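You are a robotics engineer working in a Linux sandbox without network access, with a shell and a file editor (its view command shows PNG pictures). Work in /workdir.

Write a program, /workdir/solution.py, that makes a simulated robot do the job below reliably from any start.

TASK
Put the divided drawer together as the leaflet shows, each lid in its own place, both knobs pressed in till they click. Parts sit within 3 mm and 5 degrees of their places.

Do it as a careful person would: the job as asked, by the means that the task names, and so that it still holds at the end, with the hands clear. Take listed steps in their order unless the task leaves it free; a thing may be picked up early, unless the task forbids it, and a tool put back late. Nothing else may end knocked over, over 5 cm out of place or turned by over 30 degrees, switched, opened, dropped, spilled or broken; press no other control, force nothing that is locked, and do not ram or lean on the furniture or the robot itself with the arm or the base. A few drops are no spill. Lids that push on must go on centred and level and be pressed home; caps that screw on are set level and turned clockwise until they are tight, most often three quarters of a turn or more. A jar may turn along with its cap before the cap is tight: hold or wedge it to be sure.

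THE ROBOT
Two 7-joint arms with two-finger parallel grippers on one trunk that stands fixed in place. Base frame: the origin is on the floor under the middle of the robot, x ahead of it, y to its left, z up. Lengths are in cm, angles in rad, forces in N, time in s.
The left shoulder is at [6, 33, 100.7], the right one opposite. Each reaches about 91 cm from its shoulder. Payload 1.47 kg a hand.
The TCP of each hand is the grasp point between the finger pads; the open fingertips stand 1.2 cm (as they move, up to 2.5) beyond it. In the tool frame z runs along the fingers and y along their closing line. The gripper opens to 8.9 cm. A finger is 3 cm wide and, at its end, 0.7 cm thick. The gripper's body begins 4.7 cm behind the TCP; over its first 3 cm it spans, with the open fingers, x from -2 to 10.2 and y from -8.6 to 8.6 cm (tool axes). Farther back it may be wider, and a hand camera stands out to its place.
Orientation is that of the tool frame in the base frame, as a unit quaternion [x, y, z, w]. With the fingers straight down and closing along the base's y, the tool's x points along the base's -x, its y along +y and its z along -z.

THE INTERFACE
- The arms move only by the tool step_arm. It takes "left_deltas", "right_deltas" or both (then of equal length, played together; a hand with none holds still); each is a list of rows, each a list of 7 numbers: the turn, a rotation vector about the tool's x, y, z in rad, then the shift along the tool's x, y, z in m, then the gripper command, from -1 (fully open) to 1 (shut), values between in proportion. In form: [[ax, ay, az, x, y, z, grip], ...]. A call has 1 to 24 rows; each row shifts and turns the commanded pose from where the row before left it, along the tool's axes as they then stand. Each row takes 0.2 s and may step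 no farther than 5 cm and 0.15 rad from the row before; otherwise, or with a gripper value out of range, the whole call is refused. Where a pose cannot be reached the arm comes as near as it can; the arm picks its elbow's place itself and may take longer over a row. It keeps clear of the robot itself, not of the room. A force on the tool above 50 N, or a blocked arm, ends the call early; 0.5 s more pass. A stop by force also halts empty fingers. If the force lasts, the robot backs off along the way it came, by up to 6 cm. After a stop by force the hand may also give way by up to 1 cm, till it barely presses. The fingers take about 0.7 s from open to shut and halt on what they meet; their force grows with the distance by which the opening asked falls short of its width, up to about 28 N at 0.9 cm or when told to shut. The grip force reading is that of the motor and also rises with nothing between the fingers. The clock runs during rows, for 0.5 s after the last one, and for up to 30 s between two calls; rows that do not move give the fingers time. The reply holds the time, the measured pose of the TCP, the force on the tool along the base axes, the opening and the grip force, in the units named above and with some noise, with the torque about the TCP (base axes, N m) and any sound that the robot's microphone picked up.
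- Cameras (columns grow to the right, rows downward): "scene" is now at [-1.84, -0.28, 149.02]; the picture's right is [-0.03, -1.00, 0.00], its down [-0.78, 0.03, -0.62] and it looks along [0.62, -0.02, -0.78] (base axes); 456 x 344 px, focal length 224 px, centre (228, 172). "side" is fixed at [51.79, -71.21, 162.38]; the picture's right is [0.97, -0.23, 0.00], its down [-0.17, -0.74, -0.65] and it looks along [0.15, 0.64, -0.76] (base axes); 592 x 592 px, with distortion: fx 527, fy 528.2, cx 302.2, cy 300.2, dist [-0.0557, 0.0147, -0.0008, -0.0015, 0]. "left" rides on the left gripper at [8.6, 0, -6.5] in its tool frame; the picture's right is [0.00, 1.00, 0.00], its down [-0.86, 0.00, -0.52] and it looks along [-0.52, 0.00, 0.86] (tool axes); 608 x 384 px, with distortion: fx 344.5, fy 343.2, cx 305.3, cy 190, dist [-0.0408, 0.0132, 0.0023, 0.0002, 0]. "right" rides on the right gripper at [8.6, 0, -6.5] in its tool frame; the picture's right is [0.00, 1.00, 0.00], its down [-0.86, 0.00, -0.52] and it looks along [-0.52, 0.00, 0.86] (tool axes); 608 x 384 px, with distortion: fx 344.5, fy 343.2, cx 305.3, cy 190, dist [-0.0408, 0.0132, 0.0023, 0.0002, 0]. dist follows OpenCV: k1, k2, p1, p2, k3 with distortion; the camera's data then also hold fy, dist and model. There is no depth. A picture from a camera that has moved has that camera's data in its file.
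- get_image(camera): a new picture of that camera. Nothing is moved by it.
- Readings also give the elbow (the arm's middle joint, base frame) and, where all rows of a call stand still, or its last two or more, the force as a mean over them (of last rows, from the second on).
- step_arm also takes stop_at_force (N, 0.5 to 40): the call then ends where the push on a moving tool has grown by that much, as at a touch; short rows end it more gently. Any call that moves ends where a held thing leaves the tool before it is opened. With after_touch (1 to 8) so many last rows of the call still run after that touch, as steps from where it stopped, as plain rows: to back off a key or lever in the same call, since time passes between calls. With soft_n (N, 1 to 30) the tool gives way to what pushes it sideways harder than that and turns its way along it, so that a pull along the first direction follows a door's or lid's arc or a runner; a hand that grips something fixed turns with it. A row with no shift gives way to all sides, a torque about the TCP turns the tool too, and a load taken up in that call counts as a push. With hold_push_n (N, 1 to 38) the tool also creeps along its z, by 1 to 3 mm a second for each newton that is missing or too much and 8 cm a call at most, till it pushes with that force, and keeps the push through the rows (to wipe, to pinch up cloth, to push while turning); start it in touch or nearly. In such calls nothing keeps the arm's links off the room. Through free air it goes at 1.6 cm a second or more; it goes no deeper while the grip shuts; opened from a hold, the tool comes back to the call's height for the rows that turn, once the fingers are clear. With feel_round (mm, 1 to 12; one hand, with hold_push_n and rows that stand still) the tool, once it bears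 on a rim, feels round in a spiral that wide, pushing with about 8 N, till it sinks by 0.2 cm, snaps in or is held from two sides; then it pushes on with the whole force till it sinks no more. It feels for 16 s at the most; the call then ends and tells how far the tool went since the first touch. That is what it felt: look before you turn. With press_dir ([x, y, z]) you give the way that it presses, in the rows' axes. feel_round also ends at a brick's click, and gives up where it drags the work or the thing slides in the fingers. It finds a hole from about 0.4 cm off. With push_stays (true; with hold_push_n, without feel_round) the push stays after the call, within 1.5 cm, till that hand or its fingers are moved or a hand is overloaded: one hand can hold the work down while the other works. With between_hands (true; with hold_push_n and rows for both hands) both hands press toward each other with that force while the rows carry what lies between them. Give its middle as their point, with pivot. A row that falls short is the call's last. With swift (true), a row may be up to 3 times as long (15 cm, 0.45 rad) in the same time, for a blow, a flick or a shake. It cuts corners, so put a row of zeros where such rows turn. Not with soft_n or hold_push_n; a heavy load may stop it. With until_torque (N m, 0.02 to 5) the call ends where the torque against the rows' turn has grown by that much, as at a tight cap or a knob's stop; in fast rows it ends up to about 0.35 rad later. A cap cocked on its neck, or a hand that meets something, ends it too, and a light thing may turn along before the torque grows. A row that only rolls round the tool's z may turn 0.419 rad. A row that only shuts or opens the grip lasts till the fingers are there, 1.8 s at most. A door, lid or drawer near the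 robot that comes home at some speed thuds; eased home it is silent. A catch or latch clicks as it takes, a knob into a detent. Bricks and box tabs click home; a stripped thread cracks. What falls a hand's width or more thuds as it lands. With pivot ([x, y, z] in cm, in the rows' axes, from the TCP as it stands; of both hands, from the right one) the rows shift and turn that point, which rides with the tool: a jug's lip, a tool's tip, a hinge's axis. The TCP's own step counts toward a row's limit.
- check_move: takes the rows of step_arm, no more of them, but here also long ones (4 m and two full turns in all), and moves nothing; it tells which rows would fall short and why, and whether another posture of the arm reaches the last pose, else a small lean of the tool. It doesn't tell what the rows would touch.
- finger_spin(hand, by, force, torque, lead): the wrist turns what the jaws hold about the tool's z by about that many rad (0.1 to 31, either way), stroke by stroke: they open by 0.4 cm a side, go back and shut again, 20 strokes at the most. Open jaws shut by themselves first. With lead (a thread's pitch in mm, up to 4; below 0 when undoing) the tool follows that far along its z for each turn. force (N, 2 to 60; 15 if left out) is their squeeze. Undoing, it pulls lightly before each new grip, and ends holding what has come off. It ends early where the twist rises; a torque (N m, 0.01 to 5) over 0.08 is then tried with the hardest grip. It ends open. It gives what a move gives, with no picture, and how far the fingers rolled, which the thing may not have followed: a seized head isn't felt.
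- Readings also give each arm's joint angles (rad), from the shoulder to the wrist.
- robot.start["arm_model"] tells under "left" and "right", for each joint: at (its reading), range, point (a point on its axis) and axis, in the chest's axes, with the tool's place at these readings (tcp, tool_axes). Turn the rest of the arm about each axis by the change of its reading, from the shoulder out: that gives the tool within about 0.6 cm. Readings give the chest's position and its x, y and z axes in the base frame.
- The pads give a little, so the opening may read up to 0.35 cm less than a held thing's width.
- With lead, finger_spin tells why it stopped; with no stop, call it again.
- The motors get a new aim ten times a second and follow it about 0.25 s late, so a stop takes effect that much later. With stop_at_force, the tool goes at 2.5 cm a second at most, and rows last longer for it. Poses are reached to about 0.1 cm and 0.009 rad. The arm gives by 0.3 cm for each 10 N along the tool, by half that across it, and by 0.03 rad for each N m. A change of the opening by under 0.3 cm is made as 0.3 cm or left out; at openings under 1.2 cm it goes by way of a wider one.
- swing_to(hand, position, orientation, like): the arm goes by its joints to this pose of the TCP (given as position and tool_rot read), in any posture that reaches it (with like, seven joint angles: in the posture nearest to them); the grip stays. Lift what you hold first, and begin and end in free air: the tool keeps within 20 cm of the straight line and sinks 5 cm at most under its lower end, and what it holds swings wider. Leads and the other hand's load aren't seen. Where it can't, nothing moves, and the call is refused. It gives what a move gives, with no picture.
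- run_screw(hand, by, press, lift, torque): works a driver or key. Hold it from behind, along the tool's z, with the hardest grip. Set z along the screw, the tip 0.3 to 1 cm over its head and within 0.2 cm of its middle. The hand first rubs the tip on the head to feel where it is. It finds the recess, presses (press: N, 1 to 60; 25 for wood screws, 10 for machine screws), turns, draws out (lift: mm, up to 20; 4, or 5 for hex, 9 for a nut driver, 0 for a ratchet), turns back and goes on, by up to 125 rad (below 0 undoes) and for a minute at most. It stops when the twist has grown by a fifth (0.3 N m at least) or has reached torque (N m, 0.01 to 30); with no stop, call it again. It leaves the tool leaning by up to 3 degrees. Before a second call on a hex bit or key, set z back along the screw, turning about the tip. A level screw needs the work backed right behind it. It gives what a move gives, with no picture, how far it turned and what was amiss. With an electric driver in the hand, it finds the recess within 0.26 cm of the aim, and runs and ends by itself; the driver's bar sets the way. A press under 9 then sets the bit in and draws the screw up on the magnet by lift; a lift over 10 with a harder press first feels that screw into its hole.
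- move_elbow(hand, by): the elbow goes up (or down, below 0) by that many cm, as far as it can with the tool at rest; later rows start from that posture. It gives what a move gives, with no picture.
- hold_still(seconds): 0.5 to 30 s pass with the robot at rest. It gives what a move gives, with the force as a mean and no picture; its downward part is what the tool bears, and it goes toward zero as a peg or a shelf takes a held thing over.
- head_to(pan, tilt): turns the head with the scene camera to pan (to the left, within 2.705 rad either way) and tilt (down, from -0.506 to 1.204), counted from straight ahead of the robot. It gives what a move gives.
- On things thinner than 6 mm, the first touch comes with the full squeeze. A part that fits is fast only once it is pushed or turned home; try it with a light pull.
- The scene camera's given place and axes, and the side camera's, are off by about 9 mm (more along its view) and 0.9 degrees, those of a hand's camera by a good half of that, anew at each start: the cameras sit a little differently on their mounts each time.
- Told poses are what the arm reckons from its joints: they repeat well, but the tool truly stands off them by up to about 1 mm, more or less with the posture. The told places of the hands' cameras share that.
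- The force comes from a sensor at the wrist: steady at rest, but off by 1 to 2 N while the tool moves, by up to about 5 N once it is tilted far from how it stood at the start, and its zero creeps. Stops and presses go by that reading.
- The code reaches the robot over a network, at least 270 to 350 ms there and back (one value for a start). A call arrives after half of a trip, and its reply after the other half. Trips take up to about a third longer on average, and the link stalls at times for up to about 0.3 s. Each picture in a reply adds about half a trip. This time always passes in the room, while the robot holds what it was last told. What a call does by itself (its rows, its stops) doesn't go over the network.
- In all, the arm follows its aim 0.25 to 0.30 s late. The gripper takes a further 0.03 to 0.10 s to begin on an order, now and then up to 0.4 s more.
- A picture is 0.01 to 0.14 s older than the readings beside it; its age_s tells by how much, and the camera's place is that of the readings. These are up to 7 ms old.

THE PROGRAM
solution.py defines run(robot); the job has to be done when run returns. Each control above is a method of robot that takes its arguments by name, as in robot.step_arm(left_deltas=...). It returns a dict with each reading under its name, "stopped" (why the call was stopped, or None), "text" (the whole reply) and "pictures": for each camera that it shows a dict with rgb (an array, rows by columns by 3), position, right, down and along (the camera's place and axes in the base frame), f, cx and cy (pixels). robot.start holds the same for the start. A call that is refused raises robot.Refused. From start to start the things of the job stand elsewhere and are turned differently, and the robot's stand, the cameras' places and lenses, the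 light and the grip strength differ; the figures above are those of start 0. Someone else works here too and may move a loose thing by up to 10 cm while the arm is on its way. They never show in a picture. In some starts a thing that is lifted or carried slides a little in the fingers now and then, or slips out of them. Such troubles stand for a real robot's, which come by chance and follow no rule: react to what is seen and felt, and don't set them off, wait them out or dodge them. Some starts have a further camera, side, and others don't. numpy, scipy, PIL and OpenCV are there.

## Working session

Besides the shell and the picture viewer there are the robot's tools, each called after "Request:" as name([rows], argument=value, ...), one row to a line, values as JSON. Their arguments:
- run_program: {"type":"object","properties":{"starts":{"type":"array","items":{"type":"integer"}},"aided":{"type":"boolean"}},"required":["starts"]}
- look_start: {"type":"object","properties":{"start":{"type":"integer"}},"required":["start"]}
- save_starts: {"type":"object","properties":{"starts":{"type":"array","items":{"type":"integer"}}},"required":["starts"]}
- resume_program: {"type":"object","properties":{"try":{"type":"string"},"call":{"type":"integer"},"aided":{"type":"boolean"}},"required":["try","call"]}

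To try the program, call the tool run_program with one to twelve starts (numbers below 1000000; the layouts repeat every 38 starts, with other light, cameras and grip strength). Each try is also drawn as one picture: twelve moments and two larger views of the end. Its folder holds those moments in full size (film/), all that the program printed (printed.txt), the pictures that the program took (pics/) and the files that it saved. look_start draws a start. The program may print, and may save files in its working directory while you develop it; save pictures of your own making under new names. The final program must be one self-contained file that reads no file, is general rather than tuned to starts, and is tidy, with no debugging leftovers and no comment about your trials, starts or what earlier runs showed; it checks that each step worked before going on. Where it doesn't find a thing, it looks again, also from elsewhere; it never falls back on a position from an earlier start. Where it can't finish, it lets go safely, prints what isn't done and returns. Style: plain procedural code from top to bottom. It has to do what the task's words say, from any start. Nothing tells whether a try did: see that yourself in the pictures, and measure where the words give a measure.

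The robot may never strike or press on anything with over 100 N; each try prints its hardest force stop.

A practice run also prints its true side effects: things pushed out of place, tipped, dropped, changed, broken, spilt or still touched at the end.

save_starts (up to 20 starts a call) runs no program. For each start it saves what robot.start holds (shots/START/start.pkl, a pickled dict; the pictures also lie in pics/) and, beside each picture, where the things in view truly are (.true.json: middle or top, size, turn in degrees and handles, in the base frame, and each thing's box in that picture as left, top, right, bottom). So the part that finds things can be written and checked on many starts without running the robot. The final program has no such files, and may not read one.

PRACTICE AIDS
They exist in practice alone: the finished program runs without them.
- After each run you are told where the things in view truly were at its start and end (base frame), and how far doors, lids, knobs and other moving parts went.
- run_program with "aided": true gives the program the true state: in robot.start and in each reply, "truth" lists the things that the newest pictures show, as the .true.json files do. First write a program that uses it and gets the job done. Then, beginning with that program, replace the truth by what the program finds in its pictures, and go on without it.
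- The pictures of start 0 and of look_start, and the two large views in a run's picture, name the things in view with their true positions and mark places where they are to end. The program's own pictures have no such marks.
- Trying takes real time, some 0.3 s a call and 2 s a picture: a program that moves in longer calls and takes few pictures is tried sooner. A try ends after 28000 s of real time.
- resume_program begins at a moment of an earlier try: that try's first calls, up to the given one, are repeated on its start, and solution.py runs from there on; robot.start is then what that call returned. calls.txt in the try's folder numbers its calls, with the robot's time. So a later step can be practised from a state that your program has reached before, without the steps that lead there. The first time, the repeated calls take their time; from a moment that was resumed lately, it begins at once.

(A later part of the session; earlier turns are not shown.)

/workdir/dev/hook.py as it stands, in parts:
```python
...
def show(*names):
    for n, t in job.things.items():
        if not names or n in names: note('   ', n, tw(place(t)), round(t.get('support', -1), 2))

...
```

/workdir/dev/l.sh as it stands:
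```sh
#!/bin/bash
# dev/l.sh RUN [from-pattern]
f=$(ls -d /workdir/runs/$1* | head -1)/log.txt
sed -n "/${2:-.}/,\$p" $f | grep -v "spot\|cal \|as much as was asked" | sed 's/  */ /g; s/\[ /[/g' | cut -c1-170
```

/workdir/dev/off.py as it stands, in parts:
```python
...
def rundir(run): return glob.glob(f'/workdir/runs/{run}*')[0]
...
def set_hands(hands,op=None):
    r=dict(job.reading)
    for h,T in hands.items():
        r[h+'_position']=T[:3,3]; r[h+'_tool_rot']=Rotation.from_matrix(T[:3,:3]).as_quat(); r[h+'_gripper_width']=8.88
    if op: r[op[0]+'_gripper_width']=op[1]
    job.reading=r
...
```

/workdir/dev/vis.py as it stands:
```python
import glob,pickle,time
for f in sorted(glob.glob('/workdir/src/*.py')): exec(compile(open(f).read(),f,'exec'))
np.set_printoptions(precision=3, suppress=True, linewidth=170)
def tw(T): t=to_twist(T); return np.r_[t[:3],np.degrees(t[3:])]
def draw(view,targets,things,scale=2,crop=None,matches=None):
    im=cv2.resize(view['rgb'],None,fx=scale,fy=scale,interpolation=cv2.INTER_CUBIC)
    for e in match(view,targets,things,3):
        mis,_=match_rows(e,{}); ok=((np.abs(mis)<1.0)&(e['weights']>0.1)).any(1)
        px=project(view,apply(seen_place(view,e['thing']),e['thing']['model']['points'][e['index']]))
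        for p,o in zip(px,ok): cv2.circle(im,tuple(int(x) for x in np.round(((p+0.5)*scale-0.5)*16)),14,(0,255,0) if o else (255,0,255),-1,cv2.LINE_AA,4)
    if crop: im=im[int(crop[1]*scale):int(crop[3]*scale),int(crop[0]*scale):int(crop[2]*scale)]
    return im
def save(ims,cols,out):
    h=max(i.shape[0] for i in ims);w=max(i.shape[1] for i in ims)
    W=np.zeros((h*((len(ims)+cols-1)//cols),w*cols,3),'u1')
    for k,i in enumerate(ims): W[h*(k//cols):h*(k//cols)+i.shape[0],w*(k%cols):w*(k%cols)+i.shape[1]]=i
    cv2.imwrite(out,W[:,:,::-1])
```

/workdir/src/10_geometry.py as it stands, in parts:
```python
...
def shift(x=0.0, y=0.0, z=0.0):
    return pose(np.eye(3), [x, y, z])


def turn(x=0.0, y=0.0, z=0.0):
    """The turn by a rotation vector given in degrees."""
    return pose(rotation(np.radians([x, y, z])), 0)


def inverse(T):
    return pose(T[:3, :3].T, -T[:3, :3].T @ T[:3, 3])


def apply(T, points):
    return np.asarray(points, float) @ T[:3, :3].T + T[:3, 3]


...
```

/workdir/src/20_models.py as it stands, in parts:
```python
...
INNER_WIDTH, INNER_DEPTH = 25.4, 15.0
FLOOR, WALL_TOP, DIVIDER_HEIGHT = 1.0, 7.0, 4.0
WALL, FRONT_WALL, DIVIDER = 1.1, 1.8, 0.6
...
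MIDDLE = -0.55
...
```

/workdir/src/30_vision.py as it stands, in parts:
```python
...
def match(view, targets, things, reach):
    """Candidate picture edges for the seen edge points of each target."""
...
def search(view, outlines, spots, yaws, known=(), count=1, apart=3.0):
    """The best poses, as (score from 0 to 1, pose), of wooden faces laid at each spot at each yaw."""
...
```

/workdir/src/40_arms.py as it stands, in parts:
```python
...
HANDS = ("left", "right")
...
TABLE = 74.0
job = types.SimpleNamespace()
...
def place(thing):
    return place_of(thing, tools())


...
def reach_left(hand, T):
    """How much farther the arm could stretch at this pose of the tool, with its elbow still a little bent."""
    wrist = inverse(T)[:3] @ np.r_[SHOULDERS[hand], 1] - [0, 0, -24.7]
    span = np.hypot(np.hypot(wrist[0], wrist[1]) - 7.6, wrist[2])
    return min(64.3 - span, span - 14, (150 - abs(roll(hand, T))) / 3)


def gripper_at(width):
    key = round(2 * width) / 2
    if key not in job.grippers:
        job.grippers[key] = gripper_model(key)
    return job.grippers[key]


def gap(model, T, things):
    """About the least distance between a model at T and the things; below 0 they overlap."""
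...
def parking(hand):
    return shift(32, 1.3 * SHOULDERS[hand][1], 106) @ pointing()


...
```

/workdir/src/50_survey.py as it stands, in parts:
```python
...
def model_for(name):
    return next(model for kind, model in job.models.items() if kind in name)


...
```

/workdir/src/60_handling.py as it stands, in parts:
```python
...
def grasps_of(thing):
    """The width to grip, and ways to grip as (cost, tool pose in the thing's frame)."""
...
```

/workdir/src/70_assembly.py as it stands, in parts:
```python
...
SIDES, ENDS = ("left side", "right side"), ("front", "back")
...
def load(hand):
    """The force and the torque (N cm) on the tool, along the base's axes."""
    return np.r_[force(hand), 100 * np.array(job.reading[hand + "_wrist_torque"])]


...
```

```bash
cd /workdir && for s in 76 84 96; do echo == $s; dev/l.sh 024_start$s "CHECKPOINT survey" | awk '/PUT/{exit} {print}' | grep -v "gripped\|first\|held thing" | cut -c1-130; done
```

```text
== 76
[48] CHECKPOINT survey cpu 28.425 robot time 123.7
[52] bottom at [9.972 0.462 0. 0. 0. -62.723] cpu 29.64
[52] stroke push_bottom left [13.248 -4.202 0. 0. 0. -47.123]
[59] bottom at [13.383 -4.136 0. 0. 0. -47.278] cpu 30.962
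[59] stroke drag_bottom left [9. -3. 0. 0. 0. -47.278]
[64] STOP step_arm stopped in row 10 (left hand): the arm was blocked; the commanded pose is now the measured one
[67] bottom at [11.426 -3.75 0. 0. 0. -44.738] cpu 32.21
[67] stroke drag_bottom left [9. -3. 0. 0. 0. -44.738]
[76] bottom at [9.493 -3.24 0. 0. 0. -43.805] cpu 33.514
[76] stroke push_bottom left [14.104 -6.591 0. 0. 0. -28.205]
[83] bottom at [14.251 -6.328 0. 0. 0. -28.135] cpu 35.041
[83] stroke drag_bottom left [7. -1. 0. 0. 0. -28.135]
[88] STOP step_arm stopped in row 17 (left hand): the arm was blocked; the commanded pose is now the measured one
[91] bottom at [9.434 -1.909 0. 0. 0. -28.312] cpu 36.459
[91] stroke push_bottom left [14.773 -3.906 0. 0. 0. -12.712]
[98] bottom at [14.812 -3.655 0. 0. 0. -12.828] cpu 37.917
[98] stroke drag_bottom left [11. -3. 0. 0. 0. -12.828]
[107] bottom at [12.033 -3.157 0. 0. 0. -13.098] cpu 39.093
[107] stroke drag_bottom left [11. -1. 0. 0. 0. -13.098]
[116] bottom at [11.664 -1.268 0. 0. 0. -12.071] cpu 40.238
[116] stroke push_bottom left [16.055 -1.732 0. 0. 0. 0. ]
[123] bottom at [16.011 -1.484 0. 0. 0. -0.238] cpu 41.692
[123] stroke drag_bottom left [0. 0. 0. 0. 0. -0.238]
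[128] STOP step_arm stopped in row 24 (left hand): the arm was blocked; the commanded pose is now the measured one
[131] bottom at [5.453 -0.914 0. 0. 0. 4.305] cpu 43.194
[131] stroke push_bottom left [7.03 -0.855 0. 0. 0. -0. ]
[138] bottom at [10.766 -3.751 0. 0. 0. 4.402] cpu 44.317
[138] stroke push_bottom left [12.378 -3.689 0. 0. 0. -0. ]
[145] bottom at [12.382 -3.677 0. 0. 0. 0.259] cpu 45.503
[145] stroke drag_bottom left [0. 0. 0. 0. 0. 0.259]
[154] bottom at [0.649 -0.314 0. 0. 0. 2.852] cpu 47.098
[154] stroke push_bottom left [1.694 -0.288 0. 0. 0. 0. ]
[161] bottom at [1.698 -0.375 0. 0. 0. 0.259] cpu 48.63
[161] stroke drag_bottom left [0. 0. 0. 0. 0. 0.259]
[169] bottom at [-0.054 -0.101 0. 0. 0. 0.331] cpu 50.24
[169] CHECKPOINT bottom cpu 50.242 robot time 437.6
== 84
[67] CHECKPOINT survey cpu 32.368 robot time 164.9
[67] aside walnut lid right [56.986 -30.974 74. 0. 0. 0. ] 0.11
[71] take walnut lid right [-0.095 0.078 -0.101 -0.011 -0.034 1.081] 0.821 0.596 117
[90] bottom at [6.547 7.602 0. 0. 0. -89.101] cpu 35.634
[90] stroke drag_bottom left [3. 3. 0. 0. 0. -89.101]
[98] bottom at [3.352 2.53 0. 0. 0. -84.999] cpu 37.587
[98] stroke push_bottom left [3.074 -3.163 0. -0. -0. -100.599]
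[105] bottom at [2.831 -3.117 0. 0. 0. 79.941] cpu 39.164
[105] stroke push_bottom left [4.579 2.308 0. 0. 0. 64.341]
[112] bottom at [4.875 2.2 0. 0. 0. 64.236] cpu 40.787
[112] stroke drag_bottom right [7. -7. 0. 0. 0. 64.236]
[122] bottom at [7.304 -6.041 0. 0. 0. 65.895] cpu 43.107
[122] stroke push_bottom right [10.317 -1.202 0. 0. 0. 50.295]
[129] bottom at [10.461 -1.352 0. 0. 0. 50.636] cpu 44.125
[129] stroke drag_bottom right [11. -5. 0. 0. 0. 50.636]
[139] bottom at [11.769 -4.665 0. 0. 0. 50.075] cpu 46.297
[139] stroke push_bottom left [18.643 0.72 0. 0. 0. 26.075]
[149] bottom at [18.76 0.223 0. 0. 0. 26.107] cpu 47.456
[149] stroke drag_bottom left [11. -1. 0. 0. 0. 26.107]
[159] bottom at [11.377 -1.466 0. 0. 0. 25.677] cpu 48.577
[159] stroke push_bottom left [19.862 0.599 0. 0. 0. 1.677]
[169] bottom at [19.832 0.017 0. 0. 0. 1.831] cpu 49.828
[169] stroke drag_bottom left [0. 0. 0. 0. 0. 1.831]
[174] STOP step_arm stopped in row 24 (left hand): the arm was blocked; the commanded pose is now the measured one
[177] bottom at [8.62 -1.096 0. 0. 0. 0.801] cpu 51.394
[177] stroke drag_bottom right [0. -0. 0. 0. 0. 0.801]
[187] bottom at [0.151 0.742 0. 0. 0. 2.323] cpu 52.972
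[187] stroke push_bottom right [1.002 0.76 0. 0. 0. -0. ]
[194] bottom at [1.031 0.694 0. 0. 0. 0.38 ] cpu 54.701
[194] stroke drag_bottom right [0. 0. 0. 0. 0. 0.38]
[202] bottom at [0.092 0.294 0. 0. 0. -0.216] cpu 56.311
[202] CHECKPOINT bottom cpu 56.312 robot time 526.8
== 96
[50] CHECKPOINT survey cpu 28.687 robot time 122.1
[50] aside cherry lid left [35.534 -21.019 74. 0. 0. 0. ] 0.239
[56] take cherry lid left [-0.04 0.079 -0.129 -0.064 0.009 -0.056] 0.949 0.689 117
[73] bottom at [2.996 -0.519 0. 0. 0. 6.236] cpu 31.847
[73] stroke push_bottom left [5.277 -0.394 0. 0. 0. -0. ]
[76] SETBACK the bottom is not where it was
[118] bottom at [-3.112 -0.838 0. 0. 0. 6.319] cpu 44.16
[118] stroke push_bottom left [-0.801 -0.71 0. 0. 0. -0. ]
[125] bottom at [-0.9 -0.756 0. 0. 0. 0.088] cpu 46.045
[125] stroke drag_bottom left [0. 0. 0. 0. 0. 0.088]
[133] bottom at [0.674 -0.087 0. 0. 0. 0.576] cpu 47.919
[133] CHECKPOINT bottom cpu 47.92 robot time 310.1
```

```bash
cd /workdir && ls runs/024_start98/ck_* | tr '\n' ' '; cat > dev/t12.py <<'E'
exec(open('/workdir/dev/off.py').read())
import sys
def ck(run,name):
    n,d=pickle.load(open(rundir(run)+f'/ck_{name}.pkl','rb')); job.__dict__.update(d)
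    for t in job.things.values():
        if 'rack' not in t['name']: t['model']=model_for(t['name'])
    set_hands({h:parking(h) for h in HANDS})
if __name__=='__main__':
  for run in ('024_start98','024_start85','024_start106'):
    ck(run,'s13')
    show('bottom','holder','left knob','right knob','front')
    knob=job.things['left knob']; width,grasps=grasps_of(knob); here=place(knob)
    for cost,g in grasps:
        T=here@g
        print(round(cost,1),[round(reach_left(h,T),1) for h in HANDS], {n:round(gap(gripper_at(width+1.6),T,[t]),2) for n,t in job.things.items() if t is not knob and gap(gripper_at(width+1.6),T,[t])<0.5}, round(apply(T,gripper_at(width+1.6)['corners'])[:,2].min()-TABLE,2))
E
python3 dev/t12.py
```

```text
runs/024_start98/ck_bottom.pkl runs/024_start98/ck_s0.pkl runs/024_start98/ck_s1.pkl runs/024_start98/ck_s10.pkl runs/024_start98/ck_s11.pkl runs/024_start98/ck_s12.pkl runs/024_start98/ck_s13.pkl runs/024_start98/ck_s2.pkl runs/024_start98/ck_s3.pkl runs/024_start98/ck_s4.pkl runs/024_start98/ck_s5.pkl runs/024_start98/ck_s6.pkl runs/024_start98/ck_s7.pkl runs/024_start98/ck_s8.pkl runs/024_start98/ck_s9.pkl runs/024_start98/ck_survey.pkl [0]     front [ 49.38    9.884  74.022  -0.261  -0.02  -88.685] 0.84
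[0]     holder [ 53.886 -10.679  73.995  -0.005   0.017   0.01 ] 0.98
[0]     bottom [58.397 10.106 73.996 -0.168  0.143  1.263] 0.87
[0]     left knob [51.946 -8.079 76.735 -0.004 -5.983  0.01 ] -1
[0]     right knob [46.571  4.669 77.892 -0.164  0.147  2.046] 0.81
1.0 [np.float64(14.2), np.float64(24.3)] {'front': np.float64(-1.54), 'right side': np.float64(-0.71), 'holder': np.float64(0.31)} 1.42
1.8 [np.float64(9.2), np.float64(23.2)] {'front': np.float64(-0.29), 'holder': np.float64(0.24)} 0.75
2.5 [np.float64(3.9), np.float64(21.6)] {'front': np.float64(0.15), 'holder': np.float64(0.18)} 0.21
1.8 [np.float64(18.3), np.float64(20.5)] {'front': np.float64(-1.8), 'right side': np.float64(-1.96), 'holder': np.float64(0.25), 'right knob': np.float64(0.31)} 0.75
2.0 [np.float64(15.9), np.float64(23.9)] {'front': np.float64(-1.58), 'right side': np.float64(-0.71), 'holder': np.float64(0.22)} 1.29
2.8 [np.float64(11.0), np.float64(21.2)] {'front': np.float64(-0.41), 'holder': np.float64(0.18)} 0.63
3.5 [np.float64(5.7), np.float64(19.7)] {'front': np.float64(0.08), 'holder': np.float64(0.12)} 0.1
2.8 [np.float64(20.0), np.float64(22.6)] {'front': np.float64(-1.65), 'right side': np.float64(-1.6), 'holder': np.float64(0.17)} 0.63
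3.3 [np.float64(17.9), np.float64(21.5)] {'front': np.float64(-1.68), 'right side': np.float64(-0.65), 'holder': np.float64(0.2)} 1.14
4.1 [np.float64(13.2), np.float64(19.0)] {'front': np.float64(-0.63), 'holder': np.float64(0.13)} 0.49
4.8 [np.float64(8.1), np.float64(17.7)] {'front': np.float64(0.1), 'holder': np.float64(0.07)} -0.03
4.1 [np.float64(21.7), np.float64(25.1)] {'front': np.float64(-1.69), 'right side': np.float64(-1.66), 'holder': np.float64(0.15), 'right knob': np.float64(0.41)} 0.49
4.7 [np.float64(19.6), np.float64(19.6)] {'front': np.float64(-1.82), 'right side': np.float64(-0.46), 'holder': np.float64(0.19)} 1.03
5.4 [np.float64(15.2), np.float64(17.5)] {'front': np.float64(-0.7), 'holder': np.float64(0.12)} 0.37
6.2 [np.float64(10.3), np.float64(16.5)] {'front': np.float64(0.09), 'holder': np.float64(0.05)} -0.13
5.4 [np.float64(23.0), np.float64(22.9)] {'front': np.float64(-1.64), 'right side': np.float64(-1.42), 'holder': np.float64(0.14)} 0.37
[0]     front [ 45.534   4.684  74.036   0.047  -0.106 -86.168] 0.8
[0]     holder [ 49.029 -15.583  74.     -0.004   0.     -0.06 ] 0.93
[0]     bottom [54.52   5.217 74.035 -0.024 -0.016  3.724] 0.87
[0]     left knob [ 47.092 -12.981  76.74   -0.007  -6.     -0.06 ] -1
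[0]     right knob [43.04  -0.657 77.885 -0.024 -0.015  3.997] 0.83
1.0 [np.float64(13.7), np.float64(19.3)] {'front': np.float64(-1.53), 'right side': np.float64(-0.57), 'holder': np.float64(0.31)} 1.43
1.8 [np.float64(8.2), np.float64(16.8)] {'front': np.float64(-0.46), 'holder': np.float64(0.24)} 0.76
2.5 [np.float64(2.5), np.float64(15.6)] {'front': np.float64(-0.09), 'holder': np.float64(0.18)} 0.21
1.8 [np.float64(18.4), np.float64(23.0)] {'front': np.float64(-1.54), 'right side': np.float64(-1.43), 'holder': np.float64(0.25)} 0.76
2.0 [np.float64(15.2), np.float64(17.2)] {'front': np.float64(-1.55), 'right side': np.float64(-0.26), 'holder': np.float64(0.22)} 1.3
2.8 [np.float64(9.8), np.float64(14.8)] {'front': np.float64(-0.49), 'holder': np.float64(0.18)} 0.63
3.5 [np.float64(4.1), np.float64(13.6)] {'front': np.float64(-0.09), 'holder': np.float64(0.12)} 0.1
2.8 [np.float64(19.8), np.float64(20.9)] {'front': np.float64(-1.88), 'right side': np.float64(-1.19), 'holder': np.float64(0.17)} 0.63
3.3 [np.float64(17.0), np.float64(14.8)] {'front': np.float64(-1.37), 'right side': np.float64(0.06), 'holder': np.float64(0.2)} 1.15
4.1 [np.float64(11.8), np.float64(12.6)] {'front': np.float64(-0.48), 'holder': np.float64(0.13)} 0.49
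4.8 [np.float64(6.2), np.float64(11.6)] {'front': np.float64(-0.28), 'holder': np.float64(0.07)} -0.02
4.1 [np.float64(21.3), np.float64(18.3)] {'front': np.float64(-1.12), 'right side': np.float64(-0.79), 'holder': np.float64(0.15)} 0.49
4.7 [np.float64(18.4), np.float64(12.9)] {'front': np.float64(-0.95), 'right side': np.float64(0.19), 'holder': np.float64(0.19)} 1.03
5.4 [np.float64(13.5), np.float64(11.1)] {'front': np.float64(-0.42), 'holder': np.float64(0.12)} 0.38
6.2 [np.float64(8.2), np.float64(10.5)] {'front': np.float64(-0.36), 'holder': np.float64(0.05)} -0.12
5.4 [np.float64(22.4), np.float64(16.1)] {'front': np.float64(-0.5), 'right side': np.float64(-0.32), 'holder': np.float64(0.14)} 0.38
[0]     front [ 50.051   0.418  74.039   0.079  -0.019 -87.892] 0.87
[0]     holder [ 54.049 -20.588  73.996  -0.006   0.006  -0.095] 0.87
[0]     bottom [59.015  0.731 74.061  0.051 -0.108  2.149] 0.91
[0]     left knob [ 52.113 -17.984  76.736  -0.011  -5.994  -0.095] -1
[0]     right knob [47.441 -4.88  77.885  0.051 -0.109  2.151] 0.78
1.0 [np.float64(6.7), np.float64(21.8)] {'front': np.float64(-1.25), 'right side': np.float64(-0.3), 'holder': np.float64(0.31)} 1.42
1.8 [np.float64(1.3), np.float64(20.2)] {'front': np.float64(0.09), 'holder': np.float64(0.24)} 0.75
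2.5 [np.float64(-4.4), np.float64(19.7)] {'holder': np.float64(0.18)} 0.21
1.8 [np.float64(11.3), np.float64(24.6)] {'front': np.float64(-1.56), 'right side': np.float64(-1.51), 'holder': np.float64(0.25)} 0.75
2.0 [np.float64(8.2), np.float64(19.6)] {'front': np.float64(-1.35), 'right side': np.float64(-0.26), 'holder': np.float64(0.22)} 1.29
2.8 [np.float64(2.9), np.float64(18.0)] {'front': np.float64(0.0), 'holder': np.float64(0.18)} 0.63
3.5 [np.float64(-2.7), np.float64(17.5)] {'front': np.float64(0.5), 'holder': np.float64(0.12)} 0.1
2.8 [np.float64(12.8), np.float64(22.3)] {'front': np.float64(-1.45), 'right side': np.float64(-1.27), 'holder': np.float64(0.17), 'right knob': np.float64(0.2)} 0.63
3.3 [np.float64(10.0), np.float64(17.0)] {'front': np.float64(-1.52), 'right side': np.float64(-0.15), 'holder': np.float64(0.2)} 1.14
4.1 [np.float64(4.9), np.float64(15.5)] {'front': np.float64(-0.08), 'holder': np.float64(0.13)} 0.49
4.8 [np.float64(-0.5), np.float64(15.1)] {'front': np.float64(0.42), 'holder': np.float64(0.07)} -0.03
4.1 [np.float64(14.3), np.float64(19.5)] {'front': np.float64(-1.88), 'right side': np.float64(-1.23), 'holder': np.float64(0.15)} 0.49
4.7 [np.float64(11.5), np.float64(14.9)] {'front': np.float64(-1.51), 'right side': np.float64(0.03), 'holder': np.float64(0.19)} 1.03
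5.4 [np.float64(6.7), np.float64(13.8)] {'front': np.float64(-0.1), 'holder': np.float64(0.12)} 0.37
6.2 [np.float64(1.6), np.float64(13.5)] {'front': np.float64(0.36), 'holder': np.float64(0.05)} -0.13
5.4 [np.float64(15.4), np.float64(17.2)] {'front': np.float64(-1.14), 'right side': np.float64(-0.88), 'holder': np.float64(0.14)} 0.37
```

```bash
cd /workdir && for s in 76 84 85 89 92 96 98 106; do echo == $s; dev/l.sh 024_start$s "inspect cherry" | grep "  knob\| knob \[\|PUT.*knob\|squeeze 0" | grep -v "take\|inspect" | cut -c1-120 | sed 's/ \[.None.*//' | awk '{ if ($2=="knob") printf "   %s %s %s | %s %s %s\n",$3,$4,$5,$9,$10,$11; else print substr($0,1,75) }' | paste -sd' ' | sed 's/\(\[[0-9]*\] PUT\)/\n\1/g' | cut -c1-420; done
```

```text
== 76

[669] PUT right knob right 1.351 [-0.245 0. 1.378 179.753 -0. 9.42 ] [-11.6    [-0.979 0.035 -0.035 | [0.18 -0.11 0.17]    [-0.689 -0.023 -0.016 | [0.53 0.58 0.14]    [-0.468 -0.037 -0.033 | [0.2 0.08 -0.31]    [0.578 0.057 0.031 | [-3.62 -1.19 0.47] [706] squeeze 0 4.39 23.8 [-2.58 -0.81 0.26] [None, None, None, None, 'snap 
[709] PUT left knob right 2.112 [-0.245 -0.357 1.331 -164.791 1.137 -8.636]    [-0.983 -0.007 -0.004 | [-0.52 -0.57 0.05]    [-0.7 0.003 0.016 | [0.18 0.15 0.35]    [-0.364 -0.01 0.014 | [0.12 -0.16 0.21]    [0.41 0.17 -0.025 | [-3.52 -0.42 1.16] [748] squeeze 0 4.39 24.4 [-0.77 -0.65 0.06] [None, None, None, None, 'snap
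== 84

[700] PUT right knob right 1.317 [-0.245 0. 1.378 179.753 -0. 9.42 ] [-11.6    [-0.931 0.051 0.013 | [0.38 -0.66 0.1    [-0.689 -0.065 0.001 | [0.09 0.85 -0.41]    [-0.461 0.038 -0.003 | [0.01 -0.69 -0.15]    [0.571 0.068 -0.037 | [-4.09 -1.11 2.01] [737] squeeze 0 4.41 28.1 [-2.99 1.7 0.73] [None, None, None, None, 'snap', 
[740] PUT left knob right 2.081 [-0.245 -0.357 1.331 -164.791 1.137 -8.636]    [-0.943 0.003 0.074 | [-1.43 -0.27 0.63]    [-0.673 -0.026 0.006 | [-0.12 -0.51 1.29]    [-0.464 -0.007 0.014 | [0.1 -0.08 0.51]    [0.461 0.14 0. | [-3.73 0.12 1.67] [779] squeeze 0 4.41 27.6 [-3.71 0.62 0.73] [None, None, None, None, 'snap'
== 85

[629] PUT right knob right 1.346 [-0.245 0. 1.378 179.753 -0. 9.42 ] [-11.6    [-0.936 0.056 -0.023 | [-0.69 -0.31 -0.26]    [-0.765 -0.045 -0.024 | ] [-0.43 0.63    [-0.462 0.033 -0.015 | [-0.68 -0.82 -2.16]    [0.702 0.023 0.072 | [-3.42 -0.83 -0.12] [666] squeeze 0 4.39 27.3 [-1.81 -0.99 2.28] [None, None, None, None, 'snap
== 89

[608] PUT right knob right 1.373 [-0.245 0. 1.378 179.753 -0. 9.42 ] [-11.6    [-0.969 0.011 0.015 | [0.19 0.16 0.24]    [-0.688 -0.004 0.035 | [0.01 -0.01 0.18]    [-0.469 0.009 0.002 | [0.22 -0.03 0.25]    [0.586 0.032 -0.023 | [-3.75 -1.05 2.05] [645] squeeze 0 4.41 28.4 [-1.83 1.49 1.02] [None, None, None, None, 'snap' 
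[648] PUT left knob right 2.13 [-0.245 -0.357 1.331 -164.791 1.137 -8.636]     [-1.013 0.066 0.002 | [-2.03 -0.77 0.77]    [-0.591 -0.002 0.013 | [-0.14 -0.18 1.35]    [-0.501 -0.015 0.051 | [-0.79 -0.07 1.24]    [0.414 0.118 -0.072 | [-4.55 0.3 1.26] [687] squeeze 0 4.41 27.6 [-2.82 0.23 0.66] [None, None, None, None, 'snap'
== 92

[931] PUT right knob left 1.324 [-0.245 0. 1.378 179.753 -0. 9.42 ] [-11.65    [-0.926 -0.068 -0.002 | ] [-0.9 -0.08    [-0.773 0.023 -0.001 | [-1.56 0.16 0.03]    [-0.363 0.009 0.109 | ] [-1.34 0.08    [0.604 0.007 -0.031 | [-2.67 0.27 1.22] [968] squeeze 0 4.39 27.6 [-2.73 1.53 2.29] [None, None, None, None, 'snap' 
[971] PUT left knob left 2.092 [-0.245 -0.357 1.331 -164.791 1.137 -8.636]     [-0.971 -0.056 0.055 | [-0.11 0.02 0.06]    [-0.658 0.006 0.045 | [-0.29 -0.53 1.54]    [-0.469 0.014 -0.02 | [-0.59 0.07 1.53]    [0.487 -0.115 -0.009 | ] [-3.61 -0.42 [1008] squeeze 0 4.39 27.9 [-2.58 1.74 2.25] [None, None, None, None, 'snap
== 96

[641] PUT right knob right 1.532 [-0.245 0. 1.378 179.753 -0. 9.42 ] [-11.6    [-0.908 0.061 -0.078 | [0.01 -0.36 -0.49]    [-0.701 0.009 0.011 | [-0.59 0.14 -1.96]    [-0.484 -0.031 0.032 | [-0.78 -0.06 -3.09]    [0.574 0.01 -0.039 | [-4.06 -0.98 0.13] [678] squeeze 0 4.4 28.2 [-2.4 0.48 0.58] [None, None, None, None, 'snap',  
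[681] PUT left knob right 2.282 [-0.245 -0.357 1.331 -164.791 1.137 -8.636]    [-0.982 0.005 -0.077 | [0.22 0.05 -0.73]    [-0.656 -0. -0.049 | [-0.71 -0.46 -2.68]    [-0.486 0.004 -0.049 | [-1.47 0.14 -3.05]    [0.629 0.032 0.104 | [-3.16 1.14 -1.17] [718] squeeze 0 4.4 27.8 [-3.07 -0.98 2.49] [None, None, None, None, 'snap'
== 98

[622] PUT right knob right 1.376 [-0.245 0. 1.378 179.753 -0. 9.42 ] [-11.6    [-0.906 -0.043 -0.059 | [-0.13 -0.06 -0.23]    [-0.666 0.006 -0.069 | [-0.05 -0.05 -0.04]    [-0.481 0.005 0.03 | [-0.12 0.01 -1.79]    [0.604 0.022 0.021 | [-3.29 -0.72 -0.57] [659] squeeze 0 4.4 28.1 [-0.68 -0.12 0.17] [None, None, None, None, 'snap'
== 106

[972] PUT right knob right 1.304 [-0.245 0. 1.378 179.753 -0. 9.42 ] [-11.6    [-0.971 -0.005 -0.007 | [0.12 -0.16 -0.03]    [-0.628 -0.014 -0.02 | [0.02 -0.19 -0.19]    [-0.491 0.032 -0.031 | [-0.14 -0.97 0.4    [0.628 0.015 0.02 | [-3.61 -1.01 0.48] [1009] squeeze 0 4.4 28.0 [-3.15 -1.11 0.34] [None, None, None, None, 'snap 
[1017] PUT left knob right 2.059 [-0.245 -0.357 1.331 -164.791 1.137 -8.636    [-0.943 -0.051 -0.065 | [-0.12 -0.06 -0.98]    [-0.709 -0.001 -0.078 | [-0.44 -1.12 -2.42]    [-0.448 0.066 -0.019 | [-1.15 -0.35 -2.61]    [0.589 0.044 0.072 | [-3.1 0.64 -1.41] [1054] squeeze 0 4.4 28.0 [-3.41 -0.82 0.18] [None, None, None, None, 'snap
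```

```bash
cd /workdir && cat > dev/t13.py <<'E'
exec(open('/workdir/dev/off.py').read())
import re
homes={'left side':shift(MIDDLE, (INNER_WIDTH + WALL) / 2),'right side':shift(MIDDLE, -(INNER_WIDTH + WALL) / 2),'back':shift(MIDDLE + (INNER_DEPTH + WALL) / 2, 0, FLOOR) @ turn(z=90),'front':shift(MIDDLE - (INNER_DEPTH + FRONT_WALL) / 2) @ turn(z=-90)}
for run in sorted(glob.glob('/workdir/runs/02[34]*')):
    out=[]
    for l in open(run+'/log.txt'):
        m=re.match(r'\[(\d+)\]\s+inspect (back|front)',l)
        if not m: continue
        d=pickle.load(open(run+f'/view{int(m[1]):03d}.pkl','rb'))['things']; name=m[2]
        T=d[name][0]; s=''
        for side in SIDES:
            goal=d[side][0]@inverse(homes[side])@homes[name]
            end=apply(inverse(homes[name]),homes[side][:3,3]); end=[np.sign(end[0])*12.7,0,6 if name=='back' else 7]
            off=apply(inverse(goal)@T,end)-end
            s+=str(np.round(off*[-np.sign(end[0]),1,1],2))
        out.append(name+' '+s)
    print(run.split('/')[-1],*out)
E
python3 dev/t13.py | sed 's/  */ /g'
```

```text
023_start38 back [-0.05 -0.02 -0.03][ 0.08 -0. -0.09] back [-0.05 -0.02 -0.03][ 0.08 -0. -0.09] front [ 0.04 -0.08 -0. ][-0.01 -0.05 0. ]
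023_start50 back [0.07 0. 0.14][-0.04 -0.01 0.16] front [ 0.05 -0.07 0.04][ 0.05 -0.08 0.08]
023_start54 back [-0.04 -0.02 -0.07][-0.03 -0.01 0.19] front [-0. -0.09 -0.06][-0.03 -0.03 0. ]
024_start106 back [ 0. -0. 0.17][-0.04 0.01 -0.17] front [ 0.01 -0.16 0. ][-0.01 -0.2 -0.01]
024_start110 back [-0.01 0.01 -0.13][0.02 0.01 0.24] front [-0.01 -0.08 0. ][ 0.01 -0.09 -0.01]
024_start112
024_start76 back [-0.05 0.01 -0.06][ 0.68 0.18 -0.04] front [ 0.02 -0.21 0.03][ 0.02 -0.18 0.01]
024_start81 back [ 0.02 0. -0.04][-0.02 -0.02 0.15] front [ 0.01 -0.16 0.01][ 0.03 -0.18 0.02]
024_start84 back [ 0.01 -0. 0.18][-0.04 -0.04 -0.2 ] front [ 0.03 -0.22 0.06][ 0.01 -0.23 -0.01]
024_start85 back [ 0.03 -0. -0.1 ][ 0.02 -0.01 -0.05] front [ 0.06 -0.08 -0.04][ 0.01 -0.05 0.02]
024_start89 back [0.05 0.01 0.21][-0.04 -0.04 -0.12] front [ 0.02 -0.16 -0.02][ 0.02 -0.11 0.05]
024_start92 back [-0.03 -0. 0.11][ 0.53 0.44 -0.15] front [ 0.03 -0.19 0.01][-0.02 -0.18 -0.04]
024_start95
024_start96 back [-0. -0.04 0.03][ 0.08 -0.02 -0.03] front [ 0.01 -0.05 0.05][ 0.04 -0.08 0.05]
024_start98 back [-0.01 -0.01 -0.04][-0.02 -0.04 -0.16] front [-0.03 -0.13 -0.04][ 0.03 -0.12 0.02]
```

```bash
cd /workdir && cat > dev/t13.py <<'E'
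exec(open('/workdir/dev/off.py').read())
import re
for run in sorted(glob.glob('/workdir/runs/02[34]*')):
    t=open(run+'/log.txt').read()
    if 'PUT back' not in t: continue
    m=re.search(r'\[(\d+)\]\s+sight',t[t.index('PUT back'):])
    d=pickle.load(open(run+f'/view{int(m[1]):03d}.pkl','rb'))['things']
    p=[apply(d[s][0],[[8.05,0,7],[8.05,0,0],[-7.5,0,7]]) for s in SIDES]
    print(run.split('/')[-1],np.round(p[0][:,1],2),np.round(p[1][:,1],2),np.round(p[0][:,1]-p[1][:,1],2), np.round([p[0][0,0],p[1][0,0]],2))
E
python3 dev/t13.py | sed 's/  */ /g'
```

```text
023_start38 [13.36 13.36 13.39] [-13.15 -13.13 -13.14] [26.51 26.49 26.54] [7.31 7.25]
023_start50 [13.39 13.38 13.4 ] [-13.1 -13.1 -13.09] [26.48 26.48 26.48] [7.36 7.31]
023_start54 [13.5 13.51 13.56] [-12.99 -12.97 -12.93] [26.49 26.48 26.5 ] [7.37 7.43]
024_start106 [13.42 13.4 13.42] [-13.07 -13.06 -13.05] [26.48 26.46 26.47] [7.33 7.19]
024_start110 [13.36 13.36 13.39] [-13.13 -13.12 -13.11] [26.49 26.48 26.5 ] [7.46 7.34]
024_start76 [13.37 13.36 13.39] [-13.08 -13.08 -13.08] [26.45 26.44 26.47] [7.43 7.35]
024_start81 [13.45 13.45 13.37] [-13.18 -13.17 -13.18] [26.63 26.62 26.56] [7.34 7.4 ]
024_start84 [13.42 13.42 13.43] [-13.11 -13.1 -13.07] [26.54 26.53 26.5 ] [7.37 7.31]
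024_start85 [13.33 13.32 13.34] [-13.19 -13.18 -13.17] [26.52 26.51 26.51] [7.3 7.34]
024_start89 [13.25 13.24 13.28] [-13.22 -13.21 -13.19] [26.47 26.45 26.47] [7.44 7.24]
024_start92 [13.24 13.24 13.26] [-13.19 -13.18 -13.19] [26.44 26.42 26.46] [7.4 7.43]
024_start96 [13.35 13.35 13.35] [-13.09 -13.09 -13.1 ] [26.45 26.43 26.46] [7.31 7.3 ]
024_start98 [13.34 13.35 13.34] [-13.15 -13.14 -13.14] [26.49 26.49 26.48] [7.33 7.17]
```

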